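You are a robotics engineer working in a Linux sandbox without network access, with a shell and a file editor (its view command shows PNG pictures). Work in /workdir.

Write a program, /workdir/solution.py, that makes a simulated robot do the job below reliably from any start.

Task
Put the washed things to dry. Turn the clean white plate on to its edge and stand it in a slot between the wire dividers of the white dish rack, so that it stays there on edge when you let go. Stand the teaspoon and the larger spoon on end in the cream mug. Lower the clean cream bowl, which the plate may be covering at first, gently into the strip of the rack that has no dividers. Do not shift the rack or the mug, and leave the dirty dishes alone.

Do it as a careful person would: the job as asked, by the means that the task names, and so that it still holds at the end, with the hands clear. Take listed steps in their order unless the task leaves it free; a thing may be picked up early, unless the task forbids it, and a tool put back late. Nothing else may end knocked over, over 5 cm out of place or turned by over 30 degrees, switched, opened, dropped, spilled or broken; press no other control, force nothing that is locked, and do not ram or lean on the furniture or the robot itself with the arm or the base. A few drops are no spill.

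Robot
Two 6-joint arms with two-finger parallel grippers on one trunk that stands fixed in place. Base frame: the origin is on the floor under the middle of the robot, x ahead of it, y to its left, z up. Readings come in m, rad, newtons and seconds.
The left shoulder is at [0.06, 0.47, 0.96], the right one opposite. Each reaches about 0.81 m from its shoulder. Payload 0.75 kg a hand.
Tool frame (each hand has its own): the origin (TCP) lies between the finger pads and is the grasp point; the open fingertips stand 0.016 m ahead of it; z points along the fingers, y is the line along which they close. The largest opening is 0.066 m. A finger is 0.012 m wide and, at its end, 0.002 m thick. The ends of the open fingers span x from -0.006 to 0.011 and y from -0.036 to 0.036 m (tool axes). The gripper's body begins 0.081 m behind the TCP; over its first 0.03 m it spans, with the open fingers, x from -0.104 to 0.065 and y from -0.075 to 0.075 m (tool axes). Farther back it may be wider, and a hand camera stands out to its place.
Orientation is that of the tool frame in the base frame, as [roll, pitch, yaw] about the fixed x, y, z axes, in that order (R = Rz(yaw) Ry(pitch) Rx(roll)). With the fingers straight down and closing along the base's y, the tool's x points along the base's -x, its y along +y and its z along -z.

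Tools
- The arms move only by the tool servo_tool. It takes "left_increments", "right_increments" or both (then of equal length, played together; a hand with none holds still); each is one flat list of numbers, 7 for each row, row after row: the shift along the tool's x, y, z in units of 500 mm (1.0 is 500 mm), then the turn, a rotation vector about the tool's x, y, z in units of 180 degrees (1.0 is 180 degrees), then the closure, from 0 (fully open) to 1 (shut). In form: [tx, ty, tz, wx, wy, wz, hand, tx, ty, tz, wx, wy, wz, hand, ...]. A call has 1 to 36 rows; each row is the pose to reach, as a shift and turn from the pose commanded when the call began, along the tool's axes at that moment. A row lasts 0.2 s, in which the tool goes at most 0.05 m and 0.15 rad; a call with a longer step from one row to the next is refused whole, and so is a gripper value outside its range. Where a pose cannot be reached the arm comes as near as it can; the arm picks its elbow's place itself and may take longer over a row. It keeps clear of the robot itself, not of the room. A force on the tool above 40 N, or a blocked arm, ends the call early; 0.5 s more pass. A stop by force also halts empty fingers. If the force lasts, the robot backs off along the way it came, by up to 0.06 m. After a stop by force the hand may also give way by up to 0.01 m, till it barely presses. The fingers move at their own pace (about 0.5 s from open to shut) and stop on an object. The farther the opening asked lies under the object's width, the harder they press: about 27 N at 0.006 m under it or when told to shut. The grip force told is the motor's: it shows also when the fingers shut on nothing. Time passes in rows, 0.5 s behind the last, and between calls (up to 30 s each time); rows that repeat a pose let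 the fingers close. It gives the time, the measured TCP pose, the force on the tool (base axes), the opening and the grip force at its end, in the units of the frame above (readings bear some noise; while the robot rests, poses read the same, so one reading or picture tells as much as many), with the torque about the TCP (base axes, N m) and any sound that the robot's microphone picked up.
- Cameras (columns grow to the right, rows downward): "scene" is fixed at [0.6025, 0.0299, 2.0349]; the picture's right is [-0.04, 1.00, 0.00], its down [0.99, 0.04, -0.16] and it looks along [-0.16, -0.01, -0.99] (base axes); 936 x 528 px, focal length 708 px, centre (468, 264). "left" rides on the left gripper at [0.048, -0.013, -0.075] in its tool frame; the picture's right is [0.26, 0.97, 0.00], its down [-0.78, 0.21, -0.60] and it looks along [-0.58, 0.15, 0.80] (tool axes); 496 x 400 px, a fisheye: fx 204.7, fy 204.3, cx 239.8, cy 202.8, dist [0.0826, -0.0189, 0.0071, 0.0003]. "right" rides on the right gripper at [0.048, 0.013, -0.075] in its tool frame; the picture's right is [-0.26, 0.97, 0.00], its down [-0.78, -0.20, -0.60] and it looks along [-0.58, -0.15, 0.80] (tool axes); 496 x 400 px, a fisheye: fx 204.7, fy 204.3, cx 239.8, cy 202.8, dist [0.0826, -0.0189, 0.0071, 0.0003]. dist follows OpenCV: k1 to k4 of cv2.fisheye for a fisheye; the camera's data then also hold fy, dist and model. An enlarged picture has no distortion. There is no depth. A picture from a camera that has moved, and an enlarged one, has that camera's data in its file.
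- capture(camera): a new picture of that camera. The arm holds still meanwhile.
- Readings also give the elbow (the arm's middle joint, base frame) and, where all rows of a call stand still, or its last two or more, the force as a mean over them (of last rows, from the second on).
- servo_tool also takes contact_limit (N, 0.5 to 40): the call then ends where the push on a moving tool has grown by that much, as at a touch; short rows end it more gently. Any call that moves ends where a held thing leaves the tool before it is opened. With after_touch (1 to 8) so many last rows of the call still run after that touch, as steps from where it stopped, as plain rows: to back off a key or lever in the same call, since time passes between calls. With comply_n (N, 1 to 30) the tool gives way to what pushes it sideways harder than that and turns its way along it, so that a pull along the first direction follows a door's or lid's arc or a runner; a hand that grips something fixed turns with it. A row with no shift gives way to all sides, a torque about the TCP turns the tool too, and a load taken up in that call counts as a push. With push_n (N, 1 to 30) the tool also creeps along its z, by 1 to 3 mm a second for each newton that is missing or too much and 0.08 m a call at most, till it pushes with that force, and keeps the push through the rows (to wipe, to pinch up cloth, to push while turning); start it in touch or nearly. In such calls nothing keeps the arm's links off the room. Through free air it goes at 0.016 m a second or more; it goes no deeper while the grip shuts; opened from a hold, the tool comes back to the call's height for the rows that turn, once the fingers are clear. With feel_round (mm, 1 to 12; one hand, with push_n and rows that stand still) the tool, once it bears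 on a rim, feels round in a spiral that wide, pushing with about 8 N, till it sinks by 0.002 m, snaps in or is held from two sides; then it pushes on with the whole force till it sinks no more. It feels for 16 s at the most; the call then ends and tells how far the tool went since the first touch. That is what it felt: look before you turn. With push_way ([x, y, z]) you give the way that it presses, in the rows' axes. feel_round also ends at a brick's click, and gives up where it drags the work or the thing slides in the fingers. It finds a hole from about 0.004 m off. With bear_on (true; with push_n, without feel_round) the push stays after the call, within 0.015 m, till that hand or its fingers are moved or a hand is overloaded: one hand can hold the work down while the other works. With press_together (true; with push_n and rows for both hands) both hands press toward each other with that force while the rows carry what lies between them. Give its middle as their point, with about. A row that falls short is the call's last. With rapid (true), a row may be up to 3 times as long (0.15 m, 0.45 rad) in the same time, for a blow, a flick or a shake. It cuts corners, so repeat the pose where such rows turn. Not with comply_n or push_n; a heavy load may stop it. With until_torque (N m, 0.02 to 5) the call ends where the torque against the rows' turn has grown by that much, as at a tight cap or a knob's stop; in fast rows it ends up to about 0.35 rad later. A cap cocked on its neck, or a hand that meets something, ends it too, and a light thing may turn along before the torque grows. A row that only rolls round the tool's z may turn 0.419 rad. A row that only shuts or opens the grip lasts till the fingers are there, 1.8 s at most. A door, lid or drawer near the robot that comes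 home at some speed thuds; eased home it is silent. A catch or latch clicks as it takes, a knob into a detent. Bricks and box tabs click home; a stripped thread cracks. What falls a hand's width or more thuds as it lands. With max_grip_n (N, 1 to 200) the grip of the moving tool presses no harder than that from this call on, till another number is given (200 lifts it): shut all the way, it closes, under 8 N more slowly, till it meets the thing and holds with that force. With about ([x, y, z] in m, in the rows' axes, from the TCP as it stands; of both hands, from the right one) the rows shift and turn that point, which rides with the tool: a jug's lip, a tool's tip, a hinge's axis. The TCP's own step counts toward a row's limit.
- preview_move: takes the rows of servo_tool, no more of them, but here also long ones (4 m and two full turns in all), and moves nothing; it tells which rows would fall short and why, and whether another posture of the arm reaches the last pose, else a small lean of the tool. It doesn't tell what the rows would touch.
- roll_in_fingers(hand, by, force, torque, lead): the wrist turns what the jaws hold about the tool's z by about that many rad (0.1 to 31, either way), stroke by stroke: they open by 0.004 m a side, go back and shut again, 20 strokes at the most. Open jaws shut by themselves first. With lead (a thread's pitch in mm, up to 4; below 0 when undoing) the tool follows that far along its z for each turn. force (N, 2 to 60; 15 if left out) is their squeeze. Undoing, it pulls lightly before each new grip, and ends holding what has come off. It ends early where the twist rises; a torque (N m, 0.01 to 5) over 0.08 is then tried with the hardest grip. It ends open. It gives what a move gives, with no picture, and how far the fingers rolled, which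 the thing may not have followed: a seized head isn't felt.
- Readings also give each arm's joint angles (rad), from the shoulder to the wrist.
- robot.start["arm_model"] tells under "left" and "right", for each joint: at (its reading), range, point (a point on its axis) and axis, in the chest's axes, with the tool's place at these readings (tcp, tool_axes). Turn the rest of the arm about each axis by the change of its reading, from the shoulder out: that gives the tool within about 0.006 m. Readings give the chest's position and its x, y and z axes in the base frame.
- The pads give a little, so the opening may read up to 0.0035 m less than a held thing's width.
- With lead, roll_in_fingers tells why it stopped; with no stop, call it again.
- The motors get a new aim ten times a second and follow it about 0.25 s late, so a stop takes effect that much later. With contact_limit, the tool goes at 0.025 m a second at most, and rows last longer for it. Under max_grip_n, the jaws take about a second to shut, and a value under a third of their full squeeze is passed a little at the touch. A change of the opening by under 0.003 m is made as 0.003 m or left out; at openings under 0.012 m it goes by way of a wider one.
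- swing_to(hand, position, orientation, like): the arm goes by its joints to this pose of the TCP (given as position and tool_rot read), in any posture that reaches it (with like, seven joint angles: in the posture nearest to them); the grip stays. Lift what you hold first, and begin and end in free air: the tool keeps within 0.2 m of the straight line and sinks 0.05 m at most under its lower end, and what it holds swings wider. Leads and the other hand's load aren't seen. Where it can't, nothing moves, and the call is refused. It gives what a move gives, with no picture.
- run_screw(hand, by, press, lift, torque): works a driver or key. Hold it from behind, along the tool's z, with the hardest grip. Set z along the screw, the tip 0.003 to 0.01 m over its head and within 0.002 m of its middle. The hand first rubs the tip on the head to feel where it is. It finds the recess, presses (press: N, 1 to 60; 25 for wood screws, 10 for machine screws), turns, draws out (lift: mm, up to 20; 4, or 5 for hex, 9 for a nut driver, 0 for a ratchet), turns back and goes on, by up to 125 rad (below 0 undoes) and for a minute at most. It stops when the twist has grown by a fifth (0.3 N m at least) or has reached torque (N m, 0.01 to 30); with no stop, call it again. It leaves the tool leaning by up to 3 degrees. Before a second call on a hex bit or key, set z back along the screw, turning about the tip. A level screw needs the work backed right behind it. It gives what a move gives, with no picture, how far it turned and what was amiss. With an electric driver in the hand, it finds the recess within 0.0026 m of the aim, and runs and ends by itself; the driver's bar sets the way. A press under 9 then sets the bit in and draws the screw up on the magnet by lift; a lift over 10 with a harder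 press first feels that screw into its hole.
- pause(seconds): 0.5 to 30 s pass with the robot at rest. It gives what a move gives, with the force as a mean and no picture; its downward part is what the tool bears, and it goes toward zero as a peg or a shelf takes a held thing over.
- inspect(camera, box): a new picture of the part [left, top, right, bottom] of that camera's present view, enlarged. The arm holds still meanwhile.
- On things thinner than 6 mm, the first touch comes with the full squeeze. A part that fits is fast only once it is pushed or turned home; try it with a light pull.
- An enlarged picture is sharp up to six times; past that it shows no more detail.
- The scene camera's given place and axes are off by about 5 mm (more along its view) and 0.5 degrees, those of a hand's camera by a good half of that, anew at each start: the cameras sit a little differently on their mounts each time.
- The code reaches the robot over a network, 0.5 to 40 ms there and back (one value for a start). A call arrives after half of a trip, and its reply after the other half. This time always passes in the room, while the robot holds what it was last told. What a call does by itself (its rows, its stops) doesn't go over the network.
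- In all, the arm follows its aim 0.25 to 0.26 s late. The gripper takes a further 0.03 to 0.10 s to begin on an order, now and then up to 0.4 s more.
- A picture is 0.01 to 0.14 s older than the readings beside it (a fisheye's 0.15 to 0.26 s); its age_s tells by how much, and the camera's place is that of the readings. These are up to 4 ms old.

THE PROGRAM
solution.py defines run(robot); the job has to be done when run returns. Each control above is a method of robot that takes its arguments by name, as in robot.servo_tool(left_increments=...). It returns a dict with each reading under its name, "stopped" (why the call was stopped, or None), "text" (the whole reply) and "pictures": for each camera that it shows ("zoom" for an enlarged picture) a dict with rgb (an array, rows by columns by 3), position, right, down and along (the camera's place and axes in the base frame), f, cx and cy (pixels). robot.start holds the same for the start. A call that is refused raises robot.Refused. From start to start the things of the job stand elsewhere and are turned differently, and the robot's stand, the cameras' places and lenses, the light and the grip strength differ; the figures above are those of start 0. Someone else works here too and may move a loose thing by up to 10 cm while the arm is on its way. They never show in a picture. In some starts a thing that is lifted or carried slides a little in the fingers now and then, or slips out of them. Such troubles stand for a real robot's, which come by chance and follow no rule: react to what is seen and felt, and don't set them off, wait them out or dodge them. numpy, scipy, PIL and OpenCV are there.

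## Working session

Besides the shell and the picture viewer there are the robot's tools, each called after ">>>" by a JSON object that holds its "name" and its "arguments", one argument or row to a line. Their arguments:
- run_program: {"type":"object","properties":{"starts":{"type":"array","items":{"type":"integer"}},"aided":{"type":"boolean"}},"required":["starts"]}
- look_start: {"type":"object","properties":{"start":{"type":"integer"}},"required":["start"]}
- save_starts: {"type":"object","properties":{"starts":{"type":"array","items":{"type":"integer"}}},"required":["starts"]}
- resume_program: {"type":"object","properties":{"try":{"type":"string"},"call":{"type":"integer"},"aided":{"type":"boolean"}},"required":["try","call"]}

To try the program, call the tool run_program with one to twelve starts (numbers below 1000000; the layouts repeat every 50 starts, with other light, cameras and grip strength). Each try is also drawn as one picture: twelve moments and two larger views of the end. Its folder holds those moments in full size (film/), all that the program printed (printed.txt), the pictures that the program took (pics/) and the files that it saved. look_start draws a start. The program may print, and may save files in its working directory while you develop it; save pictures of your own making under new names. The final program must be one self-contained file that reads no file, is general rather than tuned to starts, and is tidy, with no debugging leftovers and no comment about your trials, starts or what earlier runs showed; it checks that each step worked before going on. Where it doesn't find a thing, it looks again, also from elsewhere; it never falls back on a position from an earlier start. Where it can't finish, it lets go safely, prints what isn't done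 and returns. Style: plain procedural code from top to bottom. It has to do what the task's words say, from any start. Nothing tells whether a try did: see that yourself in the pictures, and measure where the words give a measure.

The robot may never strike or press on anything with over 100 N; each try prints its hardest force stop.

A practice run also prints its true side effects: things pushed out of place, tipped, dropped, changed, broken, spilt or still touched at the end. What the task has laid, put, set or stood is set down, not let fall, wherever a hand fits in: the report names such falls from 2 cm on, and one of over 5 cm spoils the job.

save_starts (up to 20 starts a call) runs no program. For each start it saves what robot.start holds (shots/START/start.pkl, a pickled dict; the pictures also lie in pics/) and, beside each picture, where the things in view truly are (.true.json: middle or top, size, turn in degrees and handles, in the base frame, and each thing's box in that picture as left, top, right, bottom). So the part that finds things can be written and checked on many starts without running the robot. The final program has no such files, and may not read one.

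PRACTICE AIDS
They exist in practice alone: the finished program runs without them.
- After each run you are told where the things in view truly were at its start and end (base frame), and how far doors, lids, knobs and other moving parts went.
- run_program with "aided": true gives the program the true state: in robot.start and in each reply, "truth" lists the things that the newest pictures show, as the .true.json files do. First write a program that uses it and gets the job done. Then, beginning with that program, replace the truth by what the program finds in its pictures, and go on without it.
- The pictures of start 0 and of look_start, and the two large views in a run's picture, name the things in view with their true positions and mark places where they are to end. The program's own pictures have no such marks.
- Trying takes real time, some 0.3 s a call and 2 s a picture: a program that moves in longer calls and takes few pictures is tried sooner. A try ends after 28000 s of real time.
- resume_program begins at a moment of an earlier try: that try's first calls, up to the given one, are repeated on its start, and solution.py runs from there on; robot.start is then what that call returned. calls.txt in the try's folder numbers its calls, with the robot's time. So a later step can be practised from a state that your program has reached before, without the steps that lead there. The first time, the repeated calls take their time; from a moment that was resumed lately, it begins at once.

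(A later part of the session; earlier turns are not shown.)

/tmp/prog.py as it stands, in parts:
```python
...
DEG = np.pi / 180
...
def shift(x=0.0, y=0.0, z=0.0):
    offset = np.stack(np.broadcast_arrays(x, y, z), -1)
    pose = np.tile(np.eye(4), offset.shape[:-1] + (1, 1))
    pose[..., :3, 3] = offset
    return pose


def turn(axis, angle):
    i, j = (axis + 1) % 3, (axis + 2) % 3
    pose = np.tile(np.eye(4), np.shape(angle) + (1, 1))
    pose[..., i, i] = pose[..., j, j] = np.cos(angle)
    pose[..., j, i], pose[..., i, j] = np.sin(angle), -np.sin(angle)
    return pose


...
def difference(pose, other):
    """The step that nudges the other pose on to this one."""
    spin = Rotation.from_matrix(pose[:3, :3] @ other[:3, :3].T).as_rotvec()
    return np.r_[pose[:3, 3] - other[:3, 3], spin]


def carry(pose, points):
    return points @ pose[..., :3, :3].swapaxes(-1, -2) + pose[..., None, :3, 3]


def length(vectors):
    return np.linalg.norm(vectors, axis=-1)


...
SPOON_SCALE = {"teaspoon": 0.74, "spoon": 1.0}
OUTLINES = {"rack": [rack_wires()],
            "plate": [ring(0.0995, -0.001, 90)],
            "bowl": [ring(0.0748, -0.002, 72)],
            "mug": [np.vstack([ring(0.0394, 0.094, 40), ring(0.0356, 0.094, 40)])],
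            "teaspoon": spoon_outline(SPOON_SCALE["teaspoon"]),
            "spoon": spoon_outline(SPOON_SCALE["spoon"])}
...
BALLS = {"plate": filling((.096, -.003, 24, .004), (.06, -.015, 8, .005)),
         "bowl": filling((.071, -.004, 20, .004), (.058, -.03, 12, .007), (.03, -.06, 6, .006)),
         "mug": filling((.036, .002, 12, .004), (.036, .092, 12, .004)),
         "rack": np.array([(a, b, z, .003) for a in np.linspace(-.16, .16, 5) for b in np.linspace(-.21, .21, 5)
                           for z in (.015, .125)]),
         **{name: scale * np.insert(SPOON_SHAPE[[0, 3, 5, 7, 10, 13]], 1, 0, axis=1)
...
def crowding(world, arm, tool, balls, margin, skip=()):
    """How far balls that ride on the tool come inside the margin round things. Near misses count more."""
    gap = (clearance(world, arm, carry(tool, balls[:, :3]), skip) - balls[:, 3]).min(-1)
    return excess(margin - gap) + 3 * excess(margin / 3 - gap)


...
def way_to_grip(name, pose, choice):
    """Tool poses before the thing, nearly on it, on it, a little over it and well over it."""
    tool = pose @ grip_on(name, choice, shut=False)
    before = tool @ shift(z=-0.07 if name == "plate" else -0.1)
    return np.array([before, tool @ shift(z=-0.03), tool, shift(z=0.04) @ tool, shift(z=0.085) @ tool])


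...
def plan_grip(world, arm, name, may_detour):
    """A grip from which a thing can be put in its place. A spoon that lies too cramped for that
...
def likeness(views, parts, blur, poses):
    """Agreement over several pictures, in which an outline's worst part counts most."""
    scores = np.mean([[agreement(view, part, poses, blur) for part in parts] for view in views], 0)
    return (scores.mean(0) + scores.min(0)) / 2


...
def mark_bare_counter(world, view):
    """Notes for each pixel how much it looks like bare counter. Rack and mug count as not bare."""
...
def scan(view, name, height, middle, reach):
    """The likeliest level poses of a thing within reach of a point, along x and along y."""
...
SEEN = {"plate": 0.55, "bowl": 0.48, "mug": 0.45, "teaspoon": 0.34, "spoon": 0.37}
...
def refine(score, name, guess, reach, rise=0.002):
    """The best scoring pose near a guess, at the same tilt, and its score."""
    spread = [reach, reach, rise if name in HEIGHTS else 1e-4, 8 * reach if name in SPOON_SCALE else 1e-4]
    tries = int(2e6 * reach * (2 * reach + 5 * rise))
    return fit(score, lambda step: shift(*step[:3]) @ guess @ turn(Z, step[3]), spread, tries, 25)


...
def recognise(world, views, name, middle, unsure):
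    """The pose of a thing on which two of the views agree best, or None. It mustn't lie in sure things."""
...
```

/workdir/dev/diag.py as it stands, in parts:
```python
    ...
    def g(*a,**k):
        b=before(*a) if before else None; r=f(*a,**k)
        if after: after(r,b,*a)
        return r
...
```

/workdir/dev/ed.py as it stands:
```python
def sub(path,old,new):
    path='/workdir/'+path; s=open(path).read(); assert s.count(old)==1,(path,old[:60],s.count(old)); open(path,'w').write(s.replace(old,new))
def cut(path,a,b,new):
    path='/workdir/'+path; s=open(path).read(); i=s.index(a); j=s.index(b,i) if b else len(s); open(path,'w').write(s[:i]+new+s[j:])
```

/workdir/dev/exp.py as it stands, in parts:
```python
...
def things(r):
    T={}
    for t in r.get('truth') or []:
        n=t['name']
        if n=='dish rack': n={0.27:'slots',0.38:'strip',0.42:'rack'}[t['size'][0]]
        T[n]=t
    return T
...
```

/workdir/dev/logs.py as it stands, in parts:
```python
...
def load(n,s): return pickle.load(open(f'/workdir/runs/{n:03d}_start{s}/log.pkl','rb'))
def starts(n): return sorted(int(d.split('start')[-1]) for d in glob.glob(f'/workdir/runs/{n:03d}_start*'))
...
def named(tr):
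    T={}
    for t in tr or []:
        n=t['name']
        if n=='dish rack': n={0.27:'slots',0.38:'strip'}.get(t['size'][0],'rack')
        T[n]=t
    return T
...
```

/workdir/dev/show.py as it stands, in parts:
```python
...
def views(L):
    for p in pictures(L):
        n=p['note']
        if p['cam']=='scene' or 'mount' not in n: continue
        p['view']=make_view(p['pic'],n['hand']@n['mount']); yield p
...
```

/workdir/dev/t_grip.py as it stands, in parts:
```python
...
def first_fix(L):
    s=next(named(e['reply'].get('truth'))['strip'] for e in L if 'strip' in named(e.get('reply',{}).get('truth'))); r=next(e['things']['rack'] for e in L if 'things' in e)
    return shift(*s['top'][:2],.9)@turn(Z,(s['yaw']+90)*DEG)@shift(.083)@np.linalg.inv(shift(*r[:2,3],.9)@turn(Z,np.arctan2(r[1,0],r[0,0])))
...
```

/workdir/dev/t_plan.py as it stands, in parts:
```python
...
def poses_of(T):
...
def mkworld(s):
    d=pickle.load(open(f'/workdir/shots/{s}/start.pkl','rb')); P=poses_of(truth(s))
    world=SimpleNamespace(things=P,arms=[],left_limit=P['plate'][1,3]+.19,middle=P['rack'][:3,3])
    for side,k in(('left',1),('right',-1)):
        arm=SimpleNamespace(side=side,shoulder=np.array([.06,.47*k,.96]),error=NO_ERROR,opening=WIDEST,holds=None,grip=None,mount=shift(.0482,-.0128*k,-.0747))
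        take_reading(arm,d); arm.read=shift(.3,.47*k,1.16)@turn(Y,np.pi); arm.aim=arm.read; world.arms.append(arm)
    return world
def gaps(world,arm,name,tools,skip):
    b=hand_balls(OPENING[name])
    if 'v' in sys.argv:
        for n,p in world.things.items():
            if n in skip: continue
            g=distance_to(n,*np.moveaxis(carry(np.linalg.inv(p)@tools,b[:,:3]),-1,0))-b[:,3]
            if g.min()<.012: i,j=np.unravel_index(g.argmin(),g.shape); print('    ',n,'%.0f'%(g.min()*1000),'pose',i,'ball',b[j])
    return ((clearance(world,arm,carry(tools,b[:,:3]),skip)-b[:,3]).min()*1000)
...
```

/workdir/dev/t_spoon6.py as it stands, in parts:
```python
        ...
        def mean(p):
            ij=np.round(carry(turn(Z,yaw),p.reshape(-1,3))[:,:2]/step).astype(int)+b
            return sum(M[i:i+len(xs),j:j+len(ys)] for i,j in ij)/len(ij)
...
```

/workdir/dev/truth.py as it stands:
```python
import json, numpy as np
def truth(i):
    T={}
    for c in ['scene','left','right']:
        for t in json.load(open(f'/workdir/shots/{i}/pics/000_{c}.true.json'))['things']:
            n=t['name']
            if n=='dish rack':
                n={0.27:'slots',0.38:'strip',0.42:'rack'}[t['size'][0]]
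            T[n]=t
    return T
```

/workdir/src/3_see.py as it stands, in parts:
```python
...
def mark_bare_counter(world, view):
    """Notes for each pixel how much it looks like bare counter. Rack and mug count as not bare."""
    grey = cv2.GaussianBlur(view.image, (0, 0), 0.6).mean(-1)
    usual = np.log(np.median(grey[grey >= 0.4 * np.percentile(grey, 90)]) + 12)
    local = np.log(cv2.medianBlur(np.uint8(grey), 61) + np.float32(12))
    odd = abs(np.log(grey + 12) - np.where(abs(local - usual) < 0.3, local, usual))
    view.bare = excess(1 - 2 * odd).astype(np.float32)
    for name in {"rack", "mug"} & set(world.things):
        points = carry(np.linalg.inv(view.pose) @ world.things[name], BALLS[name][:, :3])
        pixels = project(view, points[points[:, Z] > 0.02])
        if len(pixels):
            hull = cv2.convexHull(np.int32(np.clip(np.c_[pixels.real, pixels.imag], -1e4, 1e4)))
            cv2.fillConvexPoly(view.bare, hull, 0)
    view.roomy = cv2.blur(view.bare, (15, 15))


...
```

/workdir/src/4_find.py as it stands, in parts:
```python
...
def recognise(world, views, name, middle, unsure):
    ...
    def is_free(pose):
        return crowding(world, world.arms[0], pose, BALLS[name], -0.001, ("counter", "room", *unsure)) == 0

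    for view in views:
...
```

```bash
cd /workdir && cat > /tmp/a.py <<'E'
import sys; sys.path.insert(0,'/workdir/dev')
from t_plan import *
print(' '.join('%d:%.0f'%(s,np.degrees(np.arctan2(*poses_of(truth(s))['rack'][1::-1,0]))) for s in range(40) if 'rack' in poses_of(truth(s))))
E
python3 /tmp/a.py; for r in 024 025 028 030 031 032; do for d in runs/${r}_*; do echo -n "$(basename $d | sed s/_start/:/) "; grep "grip plate" $d/out.txt | awk '{printf "%s ", $4}'; grep "grip plate" $d/out.txt | head -1 | sed 's/.*grip plate [0-9.]* \[[^]]*\] //' | tr -s ' ' | tr '\n' ' '; grep "sight plate" $d/out.txt | head -2 | awk '{printf "S%s ", $4}';  grep "sight plate" $d/out.txt | head -1 | sed 's/.*\(True\|False\) //; s/deg.*//' | tr -s ' '; done; done
```

```text
0:0 1:175 2:0 3:0 4:0 5:0 6:-179 7:0 8:0 9:0 10:0 11:90 12:0 13:0 14:-3 15:0 16:1 17:0 18:4 19:-6 20:0 21:0 22:0 23:1 24:0 25:174 26:0 27:-174 28:0 29:0 30:0 31:0 32:0 33:0 34:0 35:-176 36:0 37:0 38:0 39:0
024:15 0.36 [ 2. -1. -0.] hand [ 1. 2. -1.] err [ 2 3 -5] S0.64 S0.61 [ 3. -6. 6.] 0
024:18 0.39 [-1. -0. 1.] hand [ 4. -0. -1.] err [0 1 0] S0.77 S0.66 [ 3. 1. -3.] 0
024:19 0.33 [-0. -4. -1.] hand [ 1. -1. -0.] err [ 1 -2 -2] S0.78 S0.77 [-0. -3. -5.] 0
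024:20 0.40 [-1. -0. -0.] hand [ 2. 3. -0.] err [ 5 1 -8] S0.75 S0.70 [6. 4. 4.] 0
024:21 0.32 [-1. 0. 1.] hand [-1. 1. 5.] err [ 1 0 -1] S0.79 S0.73 [-2. 1. -5.] 0
024:66 0.49 [2. 2. 2.] hand [ 2. -1. 5.] err [ 2 -1 -3] S0.57 S0.61 [11. 3. 6.] 0
024:67 0.44 [-0. -2. 2.] hand [ 2. -2. 3.] err [-1 -1 0] S0.79 S0.73 [ 0. 1. -0.] 0
025:15 0.36 [-0. -1. 0.] hand [ 1. 3. -1.] err [ 3 4 -5] S0.68 S0.64 [ 6. -0. 1.] 0
025:18 0.40 [-1. -2. 1.] hand [ 2. 2. -1.] err [ 2 4 -3] S0.77 S0.67 [ 3. 3. -6.] 0
025:23 0.41 [-1. 1. -1.] hand [ 1. -1. 1.] err [ 3 0 -1] S0.65 S0.64 [ 6. 5. -3.] 0
025:24 0.37 [-2. -0. -0.] hand [5. 2. 0.] err [ 2 2 -5] S0.73 S0.72 [ 5. 11. -4.] 0
025:26 0.35 [-1. -2. -0.] hand [4. 1. 1.] err [ 1 0 -5] S0.68 S0.58 [ 2. 9. -1.] 0
025:27 0.48 [-0. -1. 1.] hand [ 1. -0. -1.] err [ 1 0 -3] S0.76 S0.68 [4. 2. 9.] 0
028:28 0.43 [0. 1. 1.] hand [-2. 4. 1.] err [ 2 3 -6] S0.76 S0.72 [7. 2. 1.] 0
028:29 0.47 [-0. -2. -0.] hand [ 1. 4. -1.] err [ 2 2 -3] S0.73 S0.68 [5. 3. 4.] 0
028:30 0.43 [-1. 1. -1.] hand [1. 1. 3.] err [1 0 0] S0.72 S0.68 [ 4. 8. -1.] 0
028:31 0.34 [-0. -5. 0.] hand [-2. 4. -2.] err [11 3 -9] S0.72 S0.68 [ 4. 6. -4.] 0
028:32 0.45 [-1. -2. -0.] hand [ 5. 1. -3.] err [ 1 3 -3] S0.72 S0.60 [ 6. 6. -6.] 0
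028:33 0.45 [-0. -1. 0.] hand [ 5. 4. -0.] err [ 3 4 -5] S0.65 S0.60 [4. 0. 5.] 0
030:34 0.47 [ 0. 0. -0.] hand [ 2. -1. 2.] err [ 2 -1 -1] S0.77 S0.73 [ 7. 6. -0.] 0
030:35 0.35 [-4. -6. -1.] hand [ 2. 4. -2.] err [ 2 -2 -3] S0.53 S0.64 [-3. -8. 13.] 0
030:36 0.38 [-0. -0. 2.] hand [5. 5. 2.] err [ 2 5 -4] S0.73 S0.68 [ 2. -6. 3.] 0
030:37 0.39 [ -0. -12. -0.] hand [ 1. -2. -0.] err [ 6 -2 -5] S0.72 S0.65 [ 6. 8. -1.] 0
030:38 0.38 [ 1. -8. 1.] hand [0. 0. 5.] err [ 3 -1 -4] S0.74 S0.68 [ 2. -3. -2.] 0
030:39 0.36 [-0. -1. 2.] hand [-0. 0. 3.] err [-6 0 -3] S0.40 S0.59 [0. 0. 0.] 0
031:29 0.46 [-1. 4. -2.] hand [5. 2. 2.] err [3 1 0] S0.75 S0.69 [5. 6. 2.] 0
031:33 0.41 [ 0. -3. 0.] hand [ 5. 2. -1.] err [ 2 4 -4] S0.66 S0.62 [ 2. -1. 5.] 0
031:36 0.41 [-0. 0. 1.] hand [5. 4. 0.] err [ 4 6 -5] S0.74 S0.69 [ 6. -1. 1.] 0
031:39 0.38 [-0. -1. 1.] hand [ 4. 5. -2.] err [ 4 3 -3] S0.63 S0.61 [ 2. 6. -1.] 0
032:59 0.42 [-1. 2. 1.] hand [3. 3. 1.] err [ 4 -1 -4] S0.78 S0.70 [9. 3. 1.] 0
032:61 0.29 0.26 0.26 [-0. -0. 0.] hand [0. 0. 0.] err [ 1 -9 2] S0.35 S0.33 [0. 0. 0.] 0
032:65 0.37 [-0. 2. 1.] hand [-0. -0. 3.] err [ 5 0 -6] S0.72 S0.66 [ 4. -2. 1.] 0
032:72 0.35 [-1. 0. 1.] hand [-4. 3. 2.] err [ 1 3 -2] S0.77 S0.72 [ 1. -1. 0.] 0
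032:75 0.36 [ 3. -8. 1.] hand [ 1. 3. -2.] err [ 1 5 -13] S0.75 S0.72 [ -0. 13. -13.] 0
032:80 0.40 [-1. -1. -1.] hand [ 3. 2. -0.] err [ 3 -1 0] S0.76 S0.68 [7. 8. 5.] 0
```

```bash
cd /workdir; grep -v "glance" runs/032_start80/out.txt | sed -n '/IN PLACE plate/,/recognise spoon.*\|sight spoon/p' | head -5 >/dev/null; grep -v "glance" runs/032_start80/out.txt | sed -n '/IN PLACE plate/,$p' | cut -c1-130 | head -95
```

```text
142 IN PLACE plate 0.37 err [ 0  0 -4] true [0.499, 0.096, 1.02] 81
160  recognise mug 3 best 0.70 other 0.41 [ 0.544 -0.451  0.9  ] tilt 0 err [ 3 -1  1]
160  recognise spoon 3 best 0.53 other 0.36 [ 0.376 -0.397  0.9  ] tilt 0 err [9 4 0]
160  recognise teaspoon 3 best 0.61 other 0.45 [ 0.472 -0.329  0.9  ] tilt 0 err [2 0 0]
160 choose 0.044 [-0.02 -0.12 -0.32  0.31 -0.97  0.53 -0.21  0.12  0.02  0.  ]
160 choose 0.008 [ 0.01 -0.23 -0.44 -0.    0.3  -0.03 -0.23 -1.03]
164  sight teaspoon 0.34 True [1. 3. 0.] 3deg err [3 4 0]
168  sight teaspoon 0.09 False [0. 0. 0.] 0deg err [ 62 -46   0]
Trouble: the teaspoon has been moved
189  recognise mug 3 best 0.70 other 0.36 [ 0.543 -0.451  0.9  ] tilt 0 err [ 8 33  1]
189  recognise spoon 3 best 0.54 other 0.36 [ 0.369 -0.395  0.9  ] tilt 0 err [3 5 0]
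189  recognise teaspoon 3 best 0.00 other 0.46 NONE
200  recognise mug 5 best 0.70 other 0.38 [ 0.543 -0.451  0.9  ] tilt 0 err [ 3 -1  0]
200  recognise spoon 5 best 0.54 other 0.37 [ 0.369 -0.395  0.9  ] tilt 0 err [3 5 0]
200  recognise teaspoon 5 best 0.00 other 0.45 NONE
211  recognise mug 7 best 0.72 other 0.43 [ 0.54  -0.453  0.9  ] tilt 0 err [ 0 -2  1]
211  recognise spoon 7 best 0.54 other 0.37 [ 0.369 -0.395  0.9  ] tilt 0 err [3 5 0]
211  recognise teaspoon 7 best 0.41 other 0.46 [ 0.598 -0.602  0.9  ] tilt 0 err [ 190 -326    0]
211 choose 0.011 [-0.02 -0.18  0.09 -0.   -0.09  0.21  1.5   0.22  0.01  0.  ]
211 choose 0.006 [-0.01 -0.2  -0.03 -0.    0.55 -0.11  0.02  0.49]
215  sight teaspoon 0.30 True [ -5. -14.  -0.] 0deg err [ 185 -339    0]
215 choose 0.010 [-0.02 -0.16  0.03  0.   -0.13  0.23  1.28  0.2   0.01  0.  ]
215 choose 0.005 [-0.   -0.17 -0.05  0.    0.96 -0.09  0.02 -0.01]
218  sight teaspoon 0.35 True [  2. -14.  -0.] 2deg err [ 186 -354    0]
218 choose 0.012 [-0.03 -0.17 -0.04 -0.   -0.37  0.29  0.51  0.31  0.01  0.  ]
218 choose 0.005 [ 0.01 -0.15 -0.08 -0.    1.   -0.1  -0.01 -0.29]
221  sight teaspoon 0.37 True [ -1. -12.   0.] 2deg err [ 185 -365    0]
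225  sight teaspoon 0.36 True [ 3. -2. -0.] 0deg err [ 188 -367    0]
246  short pick [ 1.  2. -5.] w 0.0223
Trouble: the fingers did not get a good hold of the teaspoon
268  recognise mug 3 best 0.69 other 0.34 [ 0.544 -0.45   0.9  ] tilt 0 err [3 0 1]
268  recognise spoon 3 best 0.51 other 0.32 [ 0.372 -0.401  0.9  ] tilt 0 err [6 0 0]
268  recognise teaspoon 3 best 0.00 other 0.46 NONE
279  recognise mug 5 best 0.69 other 0.44 [ 0.543 -0.45   0.9  ] tilt 0 err [2 0 0]
279  recognise spoon 5 best 0.52 other 0.32 [ 0.37  -0.403  0.9  ] tilt 0 err [ 3 -2  0]
279  recognise teaspoon 5 best 0.00 other 0.46 NONE
290  recognise mug 7 best 0.74 other 0.44 [ 0.54  -0.454  0.9  ] tilt 0 err [ 0 -3  1]
290  recognise spoon 7 best 0.52 other 0.32 [ 0.37  -0.402  0.9  ] tilt 0 err [ 4 -2  0]
290  recognise teaspoon 7 best 0.00 other 0.46 NONE
Trouble: the teaspoon is not to be seen
309  recognise mug 3 best 0.69 other 0.35 [ 0.544 -0.451  0.9  ] tilt 0 err [ 7 34  1]
309  recognise spoon 3 best 0.53 other 0.36 [ 0.371 -0.4    0.9  ] tilt 0 err [5 0 0]
309  recognise teaspoon 3 best 0.00 other 0.42 NONE
320  recognise mug 5 best 0.69 other 0.41 [ 0.544 -0.451  0.9  ] tilt 0 err [ 3 -1  1]
320  recognise spoon 5 best 0.53 other 0.35 [ 0.371 -0.4    0.9  ] tilt 0 err [5 0 0]
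320  recognise teaspoon 5 best 0.00 other 0.45 NONE
331  recognise mug 7 best 0.74 other 0.41 [ 0.54  -0.453  0.9  ] tilt 0 err [ 0 -2  1]
331  recognise spoon 7 best 0.53 other 0.35 [ 0.371 -0.4    0.9  ] tilt 0 err [5 0 0]
331  recognise teaspoon 7 best 0.41 other 0.45 [ 0.598 -0.619  0.9  ] tilt 0 err [ 190 -342    0]
331 choose 0.012 [-0.02 -0.19  0.02 -0.   -0.75  0.24  1.34  0.22  0.01  0.  ]
331 choose 0.006 [-0.01 -0.16 -0.14  0.    0.96 -0.11  0.03  0.54]
335  sight teaspoon 0.38 True [ -4. -16.  -0.] 1deg err [ 186 -358    0]
335 choose 0.011 [-0.03 -0.15 -0.07  0.   -0.5   0.29  1.05  0.15  0.01  0.  ]
335 choose 0.005 [ 0.01 -0.13 -0.11  0.    0.02 -0.07 -0.01 -0.54]
338  sight teaspoon 0.38 True [1. 1. 0.] 2deg err [ 187 -358    0]
342  sight teaspoon 0.37 True [ 2. -3.  0.] 0deg err [ 189 -361    0]
365  short pick [-0.  0. -6.] w 0.0221
Trouble: the fingers did not get a good hold of the teaspoon
387  recognise mug 3 best 0.69 other 0.35 [ 0.543 -0.451  0.9  ] tilt 0 err [ 8 33  1]
387  recognise spoon 3 best 0.52 other 0.28 [ 0.369 -0.399  0.9  ] tilt 0 err [3 1 0]
387  recognise teaspoon 3 best 0.00 other 0.45 NONE
398  recognise mug 5 best 0.69 other 0.35 [ 0.543 -0.451  0.9  ] tilt 0 err [ 2 -1  1]
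398  recognise spoon 5 best 0.52 other 0.33 [ 0.369 -0.399  0.9  ] tilt 0 err [3 1 0]
398  recognise teaspoon 5 best 0.00 other 0.45 NONE
409  recognise mug 7 best 0.75 other 0.35 [ 0.54  -0.453  0.9  ] tilt 0 err [-1 -2  1]
409  recognise spoon 7 best 0.52 other 0.32 [ 0.369 -0.399  0.9  ] tilt 0 err [3 1 0]
409  recognise teaspoon 7 best 0.00 other 0.45 NONE
Trouble: the teaspoon is not to be seen
428  recognise mug 3 best 0.69 other 0.36 [ 0.541 -0.452  0.9  ] tilt 0 err [ 7 32  1]
428  recognise spoon 3 best 0.52 other 0.26 [ 0.371 -0.4    0.9  ] tilt 0 err [4 0 0]
428  recognise teaspoon 3 best 0.00 other 0.44 NONE
439  recognise mug 5 best 0.69 other 0.36 [ 0.541 -0.452  0.9  ] tilt 0 err [ 0 -2  1]
439  recognise spoon 5 best 0.52 other 0.32 [ 0.371 -0.4    0.9  ] tilt 0 err [4 1 0]
439  recognise teaspoon 5 best 0.00 other 0.47 NONE
450  recognise mug 7 best 0.75 other 0.36 [ 0.542 -0.452  0.9  ] tilt 0 err [ 2 -1  1]
450  recognise spoon 7 best 0.52 other 0.31 [ 0.371 -0.4    0.9  ] tilt 0 err [4 0 0]
450  recognise teaspoon 7 best 0.00 other 0.47 NONE
Trouble: the teaspoon is not to be seen
469  recognise mug 3 best 0.68 other 0.33 [ 0.543 -0.452  0.9  ] tilt 0 err [ 3 -2  1]
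469  recognise spoon 3 best 0.51 other 0.25 [ 0.371 -0.4    0.9  ] tilt 0 err [4 0 0]
469  recognise teaspoon 3 best 0.00 other 0.44 NONE
480  recognise mug 5 best 0.68 other 0.51 [ 0.543 -0.452  0.9  ] tilt 0 err [-11  34   0]
480  recognise spoon 5 best 0.52 other 0.32 [ 0.372 -0.402  0.9  ] tilt 0 err [ 6 -1  0]
480  recognise teaspoon 5 best 0.00 other 0.45 NONE
491  recognise mug 7 best 0.76 other 0.51 [ 0.542 -0.453  0.9  ] tilt 0 err [ 2 -2  1]
491  recognise spoon 7 best 0.52 other 0.32 [ 0.372 -0.402  0.9  ] tilt 0 err [ 6 -1  0]
491  recognise teaspoon 7 best 0.40 other 0.45 [ 0.599 -0.618  0.9  ] tilt 0 err [ 191 -341    0]
491 choose 0.011 [-0.02 -0.18  0.03 -0.   -0.47  0.24  1.41  0.24  0.01  0.  ]
491 choose 0.006 [-0.01 -0.17 -0.11 -0.    0.97 -0.11  0.03  0.55]
495  sight teaspoon 0.38 True [ -2. -11.  -0.] 3deg err [ 189 -353    0]
499  sight teaspoon 0.36 True [ 0. -3. -0.] 3deg err [ 189 -356    0]
522  short pick [-1. -0. -5.] w 0.0216
Trouble: the fingers did not get a good hold of the teaspoon
544  recognise mug 3 best 0.69 other 0.37 [ 0.543 -0.452  0.9  ] tilt 0 err [ 3 -1  1]
544  recognise spoon 3 best 0.52 other 0.37 [ 0.372 -0.401  0.9  ] tilt 0 err [ 6 -1  0]
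```

```bash
cd /workdir && python3 dev/show.py 32 80 163,167,177,182,188,194,199,210,224 -raw 2>&1 | tail -3; python3 - <<'E'
import sys; sys.path.insert(0,'/workdir/dev')
from show import *
print([(p['i'],p['tag'][:8]) for p in views(load(32,80)) if 160<p['i']<226])
E
```

```text
[(163, 'pick<mov'), (167, 'snapshot'), (174, 'find<mov'), (176, 'find<mov'), (180, 'find<mov'), (182, 'find<mov'), (186, 'find<mov'), (188, 'find<mov'), (191, 'find<mov'), (193, 'find<mov'), (197, 'find<mov'), (199, 'find<mov'), (202, 'find<mov'), (204, 'find<mov'), (208, 'find<mov'), (210, 'find<mov'), (214, 'pick<mov'), (217, 'pick<mov'), (220, 'pick<mov'), (224, 'snapshot')]
```

View /workdir/view/a.png

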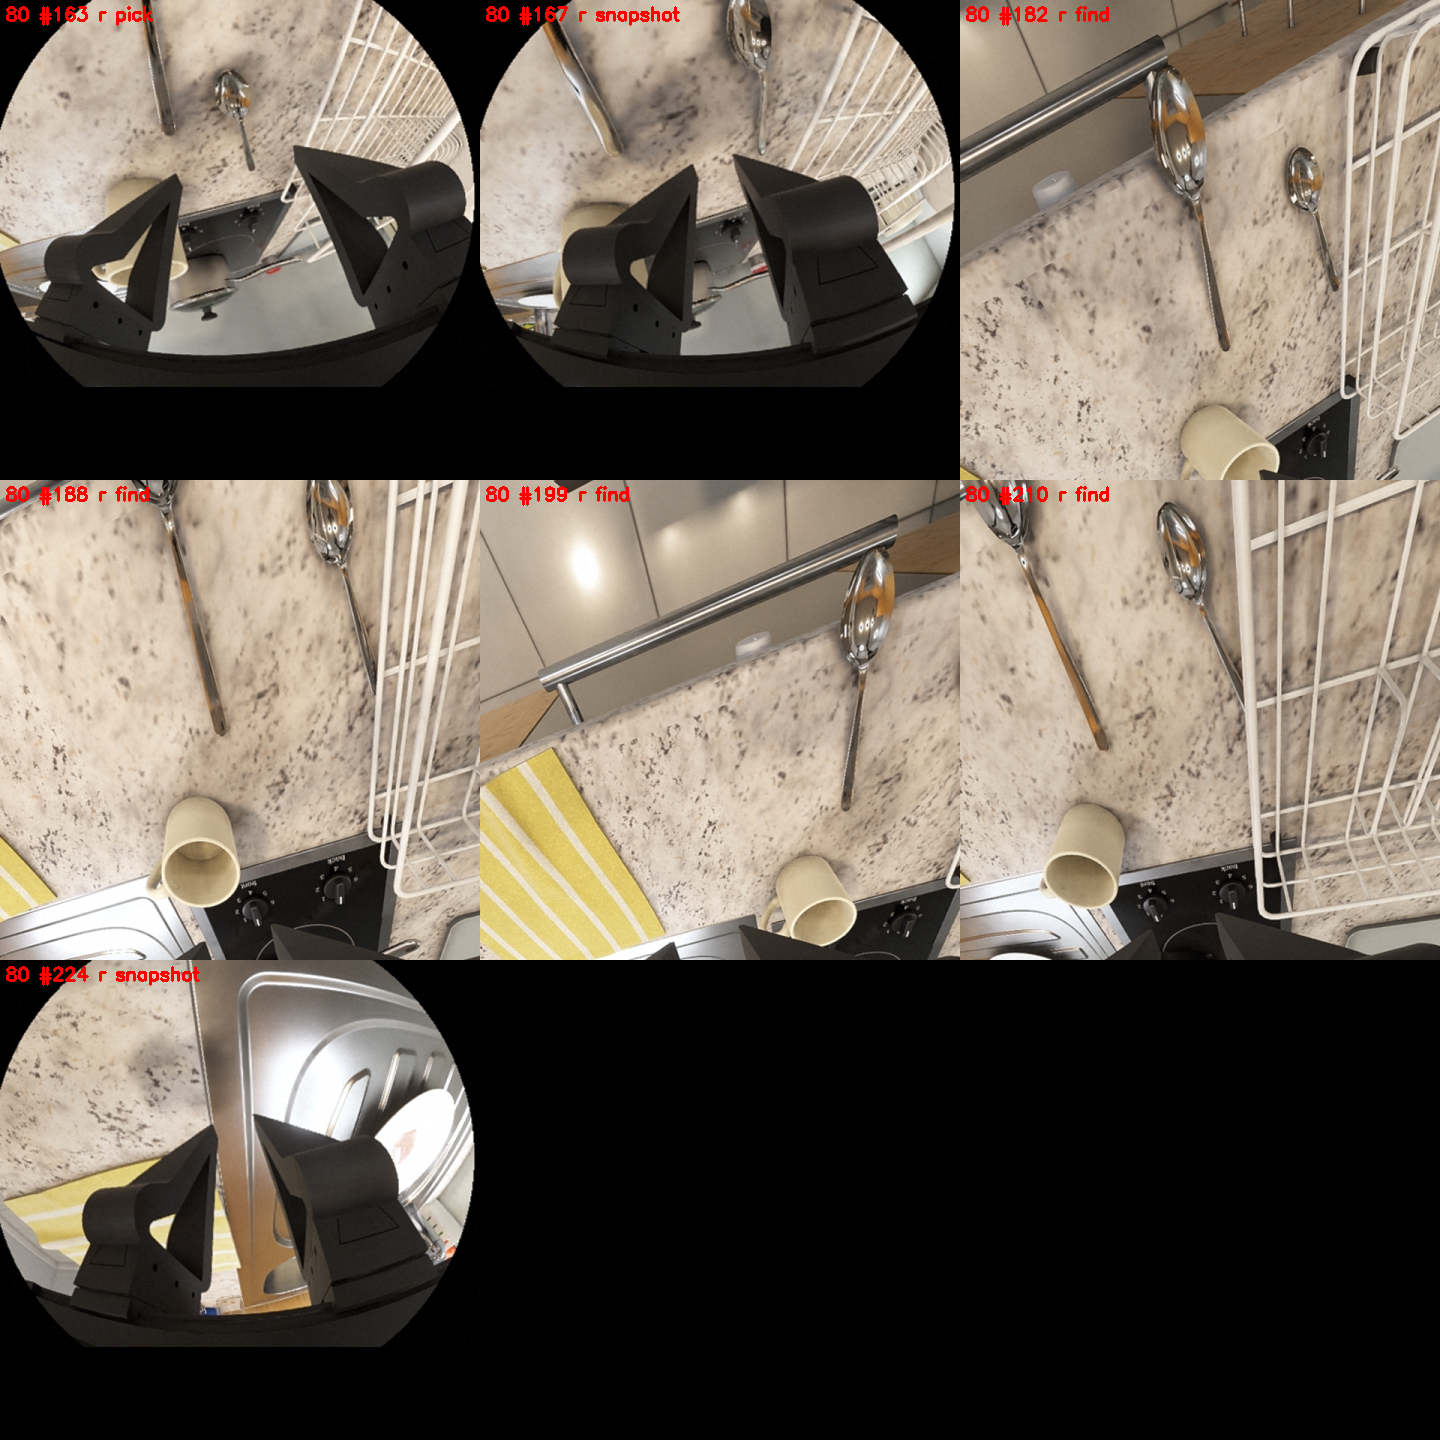

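```bash
cd /workdir; sed -n 1,30p dev/t_plan.py; cat > /tmp/a.py <<'E'
import sys; sys.path.insert(0,'/workdir/dev')
from show import *
L=load(32,80); P=[p for p in views(L) if 170<p['i']<212 and p['zoom']]
w=SimpleNamespace(things=P[-1]['note']['things'])
T=shift(.403,-.276,.9)@turn(Z,-159*DEG)
F=shift(.598,-.602,.9)
for p in P:
    v=p['view']; mark_bare_counter(w,v); sc=partial(spoon_likeness,v,'teaspoon'); q,s=refine(sc,'teaspoon',T,.014)
    G=[refine(sc,'teaspoon',g,.008) for g in scan(v,'teaspoon',.9,np.array([.45,-.45,.9]),.3)]
    print(p['i'],'%.2f'%s,q[:2,3].round(3),'edges %.2f'%likeness([v],OUTLINES['teaspoon'],1.,q)[0],[(tuple(g[:2,3].round(2).tolist()),round(float(x),2)) for g,x in sorted(G,key=lambda a:-a[1])[:3]])
E
python3 /tmp/a.py
```

```text
import sys,time; sys.path.insert(0,'/workdir/dev')
from t_hand import *
from truth import truth
def poses_of(T):
    P={}
    if 'strip' in T: P['rack']=shift(*T['strip']['top'][:2],.9)@turn(Z,(T['strip']['yaw']+90)*DEG)@shift(.083)
    if 'side plate' in T: P['plate']=shift(*T['side plate']['centre'][:2],.982)
    if 'cereal bowl' in T: P['bowl']=shift(*T['cereal bowl']['centre'][:2],.968)
    elif 'plate' in P: P['bowl']=shift(z=-.014)@P['plate']
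    if 'mug' in T: P['mug']=shift(*T['mug']['centre'][:2],.9)@turn(Z,T['mug']['yaw']*DEG)@shift(-.019)
    elif 'drying mug' in T: P['mug']=shift(*T['drying mug']['top'][:2],.9)@turn(Z,T['drying mug']['yaw']*DEG)
    for n in SPOON_SCALE:
        if n in T: P[n]=shift(*T[n]['centre'][:2],.9)@turn(Z,T[n]['yaw']*DEG)
    return P
def mkworld(s):
    d=pickle.load(open(f'/workdir/shots/{s}/start.pkl','rb')); P=poses_of(truth(s))
    world=SimpleNamespace(things=P,arms=[],left_limit=P['plate'][1,3]+.19,middle=P['rack'][:3,3])
    for side,k in(('left',1),('right',-1)):
        arm=SimpleNamespace(side=side,shoulder=np.array([.06,.47*k,.96]),error=NO_ERROR,opening=WIDEST,holds=None,grip=None,mount=shift(.0482,-.0128*k,-.0747))
        take_reading(arm,d); arm.read=shift(.3,.47*k,1.16)@turn(Y,np.pi); arm.aim=arm.read; world.arms.append(arm)
    return world
def gaps(world,arm,name,tools,skip):
    b=hand_balls(OPENING[name])
    if 'v' in sys.argv:
        for n,p in world.things.items():
            if n in skip: continue
            g=distance_to(n,*np.moveaxis(carry(np.linalg.inv(p)@tools,b[:,:3]),-1,0))-b[:,3]
            if g.min()<.012: i,j=np.unravel_index(g.argmin(),g.shape); print('    ',n,'%.0f'%(g.min()*1000),'pose',i,'ball',b[j])
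    return ((clearance(world,arm,carry(tools,b[:,:3]),skip)-b[:,3]).min()*1000)
if __name__=='__main__':
176 0.30 [ 0.408 -0.276] edges 0.46 [((0.35, -0.39), 0.46), ((0.34, -0.39), 0.42), ((0.38, -0.4), 0.39)]
182 0.36 [ 0.404 -0.282] edges 0.32 [((0.38, -0.4), 0.42), ((0.36, -0.4), 0.41), ((0.36, -0.4), 0.37)]
188 0.37 [ 0.407 -0.277] edges 0.54 [((0.7, -0.54), 0.4), ((0.39, -0.4), 0.36), ((0.37, -0.4), 0.33)]
193 0.26 [ 0.407 -0.281] edges 0.37 [((0.36, -0.39), 0.34), ((0.27, -0.35), 0.31), ((0.27, -0.48), 0.26)]
199 0.03 [ 0.403 -0.283] edges 0.06 [((0.35, -0.4), 0.44), ((0.38, -0.4), 0.4), ((0.39, -0.4), 0.37)]
204 0.00 [ 0.403 -0.276] edges 0.00 [((0.6, -0.62), 0.38), ((0.64, -0.63), 0.37), ((0.6, -0.6), 0.36)]
210 0.30 [ 0.406 -0.277] edges 0.42 [((0.36, -0.4), 0.42), ((0.39, -0.4), 0.3), ((0.35, -0.41), 0.28)]
```

```bash
cd /workdir && cat > /tmp/a.py <<'E'
import sys; sys.path.insert(0,'/workdir/dev')
from t_plan import *
from show import views
L=load(32,80); P=[p for p in views(L) if 170<p['i']<212 and p['zoom']]
w=mkworld(30); w.things=dict(P[-1]['note']['things']); w.middle=w.things['rack'][:3,3]; w.survey=[p['view'] for p in P]
for v in w.survey: mark_bare_counter(w,v)
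print(w.things['rack'][:3,3]); arm=w.arms[1]
w.things['teaspoon']=shift(.406,-.277,.9)@turn(Z,-159*DEG)
c=S.choose
def ch(*a): r=c(*a); print('%.3f'%r[1],r[0].round(2)); return r
S.choose=ch
for k in range(2):
    try: g,spot=S.plan_grip(w,arm,'teaspoon',True); print(g.round(3),spot is not None,'gap',gaps(w,arm,'teaspoon',way_to_grip('teaspoon',w.things['teaspoon'],g),('teaspoon','counter')))
    except Trouble as t: print(t)
E
python3 /tmp/a.py; grep -h "sight teaspoon\|sight spoon\|sight bowl" runs/02[3458]_*/out.txt runs/03*/out.txt | grep False | awk '{print $3}' | sort | uniq -c; ls runs | grep -c "^02[3458]_\|^03"
```

```text
[ 0.455  -0.0555  0.9   ]
0.076 [ 0.   -0.52 -0.38  0.29 -0.96  0.58 -0.35  0.53  0.03  0.  ]
0.040 [ 0.01 -0.45 -0.61  0.24 -0.6   0.06 -0.24 -1.98]
[ 0.012 -0.45  -0.609  0.237 -0.604] True gap 2.977043281102067
0.075 [ 0.   -0.52 -0.38  0.28 -0.7   0.58  1.    0.54  0.03  0.  ]
0.040 [ 0.01 -0.45 -0.61  0.24 -0.   -0.05 -0.2  -2.  ]
[ 0.012 -0.45  -0.611  0.237 -0.004] True gap 2.965691697300456
      4 bowl
      7 spoon
      7 teaspoon
41
```

```bash
cd /workdir && cat > dev/t_rec5.py <<'E'
"""t_rec5.py "[runs]" : replays recognise for the spoons on the logged surveys; prints true and best false value"""
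import sys; sys.path.insert(0,'/workdir/dev')
from t_plan import *
from t_grip import first_fix
from show import views
def groups(r,s):
    L=load(r,s); fix=first_fix(L); G=[]; last=-99; out=[]
    for p in views(L):
        if p['cam']=='right' and p['zoom'] and p['tag'].startswith('find'):
            if p['i']-last>9 or len(G[-1])==7: G.append([])
            G[-1].append(p); last=p['i']
    seen=set()
    for g in G:
        T={}
        for e in L[:g[-1]['i']+1]: T.update(named(e.get('reply',{}).get('truth')))
        P={k:np.linalg.inv(fix)@v for k,v in poses_of(T).items()}; key=str([np.round(T[n]['centre'],2) for n in SPOON_SCALE if n in T])
        if key in seen or 'mug' not in P: continue
        seen.add(key); nx=next((e['things'] for e in L[g[-1]['i']+1:] if 'things' in e),{})
        th=dict(g[-1]['note']['things']); th['mug']=nx.get('mug',P['mug'])
        out.append((g,th,{n:P[n] for n in SPOON_SCALE if n in T and T[n]['centre'][2]<.92}))
    return out
def one(a):
    r,s=a; out=[]
    for g,th,T in groups(r,s):
        w=mkworld(30); w.things=th; w.middle=np.r_[th['rack'][:2,3],.9]; w.left_limit=.6; w.not_seen_at={n:[] for n in SEEN}; V=[p['view'] for p in g]
        unsure={'spoon','teaspoon','plate'}; line='%d:%d#%d n%d'%(r,s,g[0]['i'],len(V))
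        for n in('spoon','teaspoon'):
            if n not in T: continue
            mid=w.middle+[0,-.4,0]; keep=S.SEEN[n]; S.SEEN[n]=.15
            def val(P): return np.sort([refine(partial(S.spoon_likeness,v,n),n,P,.008)[1] for v in V])[-2:].mean()
            w.not_seen_at[n]=[]; P=S.recognise(w,V,n,mid,unsure); ok=P is not None and length(difference(P,T[n])[:2])<.025 and abs(difference(P,T[n])[5])<.3
            tv=val(P) if ok else val(refine(partial(S.spoon_likeness,V[0],n),n,T[n],.012)[0])
            w.things[n]=P if ok else T[n]; unsure.remove(n)
            F=S.recognise(w,V,n,mid,unsure); S.SEEN[n]=keep
            line+=' %s %s%.2f/%.2f'%(n[:3],'' if ok else 'MISS',tv,val(F) if F is not None else 0)
            if F is not None and val(F)>.3: line+=str((F[:2,3]-w.middle[:2]).round(2))
        out.append(line)
    return out
if __name__=='__main__':
    from multiprocessing import Pool
    R=sum(Pool(2).map(one,[(r,s) for r in eval(sys.argv[1]) for s in starts(r)],1),[])
    for a,b in zip(R[::2],R[1::2]+['']): print(a.ljust(62),b)
E
time OMP_NUM_THREADS=1 python3 dev/t_rec5.py "[25,28,30,32]"
```

```text
25:15#143 n3 spo 0.49/0.33[ 0.07 -0.6 ] tea 0.50/0.38[ 0.08 -0.6 ] 25:15#196 n3 spo 0.50/0.31[-0.1  -0.27] tea 0.52/0.33[ 0.09 -0.61]
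25:15#224 n3 spo 0.48/0.29 tea 0.50/0.28                       25:15#270 n3 spo 0.49/0.34[-0.01 -0.26] tea 0.50/0.26
25:18#144 n5 spo 0.46/0.44[ 0.07 -0.7 ] tea 0.59/0.39[ 0.09 -0.7 ] 25:23#139 n3 spo 0.49/0.34[-0.07 -0.44] tea 0.63/0.25
25:24#148 n3 spo 0.50/0.34[-0.05 -0.45] tea 0.58/0.31[ 0.07 -0.61] 25:24#301 n3 spo 0.49/0.20
25:26#141 n3 spo 0.49/0.33[ 0.01 -0.43] tea 0.56/0.32[ 0.08 -0.6 ] 25:26#318 n3 spo 0.54/0.28
25:27#154 n3 spo 0.51/0.39[ 0.05 -0.58] tea 0.46/0.43[ 0.06 -0.58] 28:28#136 n3 spo 0.49/0.33[-0.09 -0.4 ] tea 0.50/0.28
28:29#142 n3 spo 0.47/0.29 tea 0.58/0.36[ 0.08 -0.61]          28:29#199 n3 spo 0.48/0.31 tea 0.55/0.34[ 0.08 -0.6 ]
28:29#228 n3 spo 0.51/0.28 tea 0.41/0.34[ 0.08 -0.6 ]          28:30#146 n3 spo 0.51/0.33[ 0.03 -0.27] tea 0.60/0.31[ 0.07 -0.61]
28:30#202 n3 spo 0.51/0.22 tea 0.35/0.29                       28:30#284 n3 spo 0.51/0.28 tea 0.56/0.25
28:31#138 n3 spo 0.45/0.28 tea 0.59/0.34[ 0.09 -0.6 ]          28:32#149 n3 spo 0.49/0.32[-0.06 -0.4 ] tea 0.48/0.30[ 0.06 -0.61]
28:32#296 n3 spo 0.50/0.21                                     28:33#141 n3 spo 0.52/0.35[-0.04 -0.27] tea 0.57/0.27
30:34#148 n3 spo 0.49/0.31[-0.07 -0.42] tea 0.57/0.29          30:35#148 n3 spo 0.47/0.33[-0.07 -0.45] tea 0.59/0.16
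30:35#176 n3 spo 0.49/0.32[-0.09 -0.55] tea 0.50/0.21          30:35#368 n3
30:36#145 n3 spo 0.48/0.29 tea 0.44/0.27                       30:36#397 n3 spo 0.53/0.21
30:36#575 n3 spo 0.56/0.22                                     30:37#143 n3 spo 0.51/0.29 tea 0.48/0.23
30:38#144 n3 spo 0.51/0.29 tea 0.54/0.34[ 0.08 -0.61]          30:38#291 n3 spo 0.50/0.22
30:39#179 n3 spo 0.52/0.32[ 0.03 -0.29] tea 0.54/0.25          32:59#147 n3 spo 0.52/0.31[ 0.09 -0.27] tea 0.49/0.35[ 0.07 -0.6 ]
32:59#251 n3 spo 0.51/0.33[-0.05 -0.42] tea 0.63/0.33[ 0.09 -0.6 ] 32:59#399 n3 spo 0.51/0.24
32:65#143 n3 spo 0.48/0.31[ 0.06 -0.61] tea 0.51/0.36[ 0.08 -0.61] 32:72#146 n3 spo 0.49/0.31[-0.05 -0.24] tea 0.46/0.32[ 0.08 -0.61]
32:72#255 n3 spo 0.49/0.28 tea 0.46/0.24                       32:75#153 n3 spo 0.45/0.27 tea 0.41/0.37[ 0.06 -0.62]
32:75#432 n3 spo 0.47/0.23                                     32:80#147 n3 spo 0.52/0.30 tea 0.59/0.29
32:80#176 n7 spo 0.52/0.34[ 0.01 -0.6 ] tea MISS0.36/0.35[ 0.14 -0.55] 
real	2m39.976s
user	4m48.480s
sys	0m5.277s
```

```bash
cd /workdir && python3 - <<'E'
import sys; sys.path.insert(0,'dev')
from ed import *
sub('src/3_see.py','''    """Notes for each pixel how much it looks like bare counter. Rack and mug count as not bare."""''','''    """Notes for each pixel how much it looks like bare counter. The rack's floor and the mug do not."""''')
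sub('src/3_see.py','''        points = carry(np.linalg.inv(view.pose) @ world.things[name], BALLS[name][:, :3])
''','''        body = BALLS[name][:, :3] * ((0.9, 0.9, 0) if name == "rack" else 1)
        points = carry(np.linalg.inv(view.pose) @ world.things[name], body)
''')
sub('src/4_find.py','''        return crowding(world, world.arms[0], pose, BALLS[name], -0.001, ("counter", "room", *unsure)) == 0
''','''        skip = "counter", "room", *unsure, *["rack"] * (name in SPOON_SCALE)  # A spoon fits under the rack's edge.
        return crowding(world, world.arms[0], pose, BALLS[name], -0.001, skip) == 0
''')
E
time OMP_NUM_THREADS=1 python3 dev/t_rec5.py "[28,32]"
```

```text
28:28#136 n3 spo 0.49/0.33[-0.09 -0.4 ] tea 0.51/0.28          28:29#142 n3 spo 0.47/0.29 tea 0.58/0.36[ 0.08 -0.61]
28:29#199 n3 spo 0.48/0.31[ 0.06 -0.33] tea 0.55/0.34[ 0.08 -0.6 ] 28:29#228 n3 spo 0.51/0.28 tea 0.41/0.34[ 0.08 -0.6 ]
28:30#146 n3 spo 0.51/0.33[ 0.03 -0.27] tea 0.60/0.31[ 0.07 -0.61] 28:30#202 n3 spo 0.51/0.22 tea 0.34/0.29
28:30#284 n3 spo 0.51/0.31[ 0.1  -0.23] tea 0.56/0.30          28:31#138 n3 spo 0.44/0.28 tea 0.59/0.34[ 0.09 -0.6 ]
28:32#149 n3 spo 0.49/0.32[-0.06 -0.4 ] tea 0.48/0.30[ 0.06 -0.61] 28:32#296 n3 spo 0.50/0.24
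28:33#141 n3 spo 0.52/0.35[-0.04 -0.27] tea 0.57/0.27          32:59#147 n3 spo 0.52/0.31[ 0.09 -0.27] tea 0.49/0.35[ 0.07 -0.6 ]
32:59#251 n3 spo 0.51/0.33[-0.05 -0.42] tea 0.63/0.33[ 0.09 -0.6 ] 32:59#399 n3 spo 0.51/0.24
32:65#143 n3 spo 0.48/0.31[ 0.06 -0.61] tea 0.51/0.36[ 0.08 -0.61] 32:72#146 n3 spo 0.49/0.30[-0.05 -0.24] tea 0.46/0.32[ 0.08 -0.61]
32:72#255 n3 spo 0.49/0.28 tea 0.46/0.24                       32:75#153 n3 spo 0.45/0.27 tea 0.41/0.37[ 0.06 -0.62]
32:75#432 n3 spo 0.47/0.23                                     32:80#147 n3 spo 0.52/0.30 tea 0.59/0.29
32:80#176 n7 spo 0.51/0.34[ 0.01 -0.6 ] tea 0.48/0.35[ 0.14 -0.55] 
real	1m26.959s
user	2m26.263s
sys	0m2.779s
```

```bash
cd /workdir && python3 dev/show.py 28 30 202,208,214,207,213,209,215 -raw 2>&1 | tail -3; sed -n '/^19[0-9] /,/^26[0-9] /p' runs/028_start30/out.txt | grep -v glance | cut -c1-120 | head -12
```

```text
193  short pick [-1.  2. -4.] w 0.0223
Trouble: the fingers did not get a good hold of the teaspoon
215  recognise mug 3 best 0.69 other 0.33 [ 0.542 -0.45   0.9  ] tilt 0 err [6 1 1]
215  recognise spoon 3 best 0.53 other 0.38 [ 0.37  -0.394  0.9  ] tilt 0 err [1 2 0]
215  recognise teaspoon 3 best 0.39 other 0.47 [ 0.502 -0.66   0.9  ] tilt 0 err [ -27 -377    0]
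215 choose 0.002 [-0.03 -0.   -0.03  0.   -0.04  0.26  1.41 -0.01  0.    0.  ]
219  sight teaspoon 0.20 False [0. 0. 0.] 0deg err [ -27 -377    0]
Trouble: the teaspoon is not where it was
239  recognise mug 3 best 0.70 other 0.41 [ 0.542 -0.45   0.9  ] tilt 0 err [ 7 32  1]
239  recognise spoon 3 best 0.52 other 0.35 [ 0.373 -0.395  0.9  ] tilt 0 err [4 1 0]
239  recognise teaspoon 3 best 0.39 other 0.46 [ 0.528 -0.285  0.9  ] tilt 0 err [-2 -1  0]
239 choose 0.106 [-0.01 -0.45 -0.03 -0.25  0.95  0.42 -0.84  0.55  0.01  0.  ]
```

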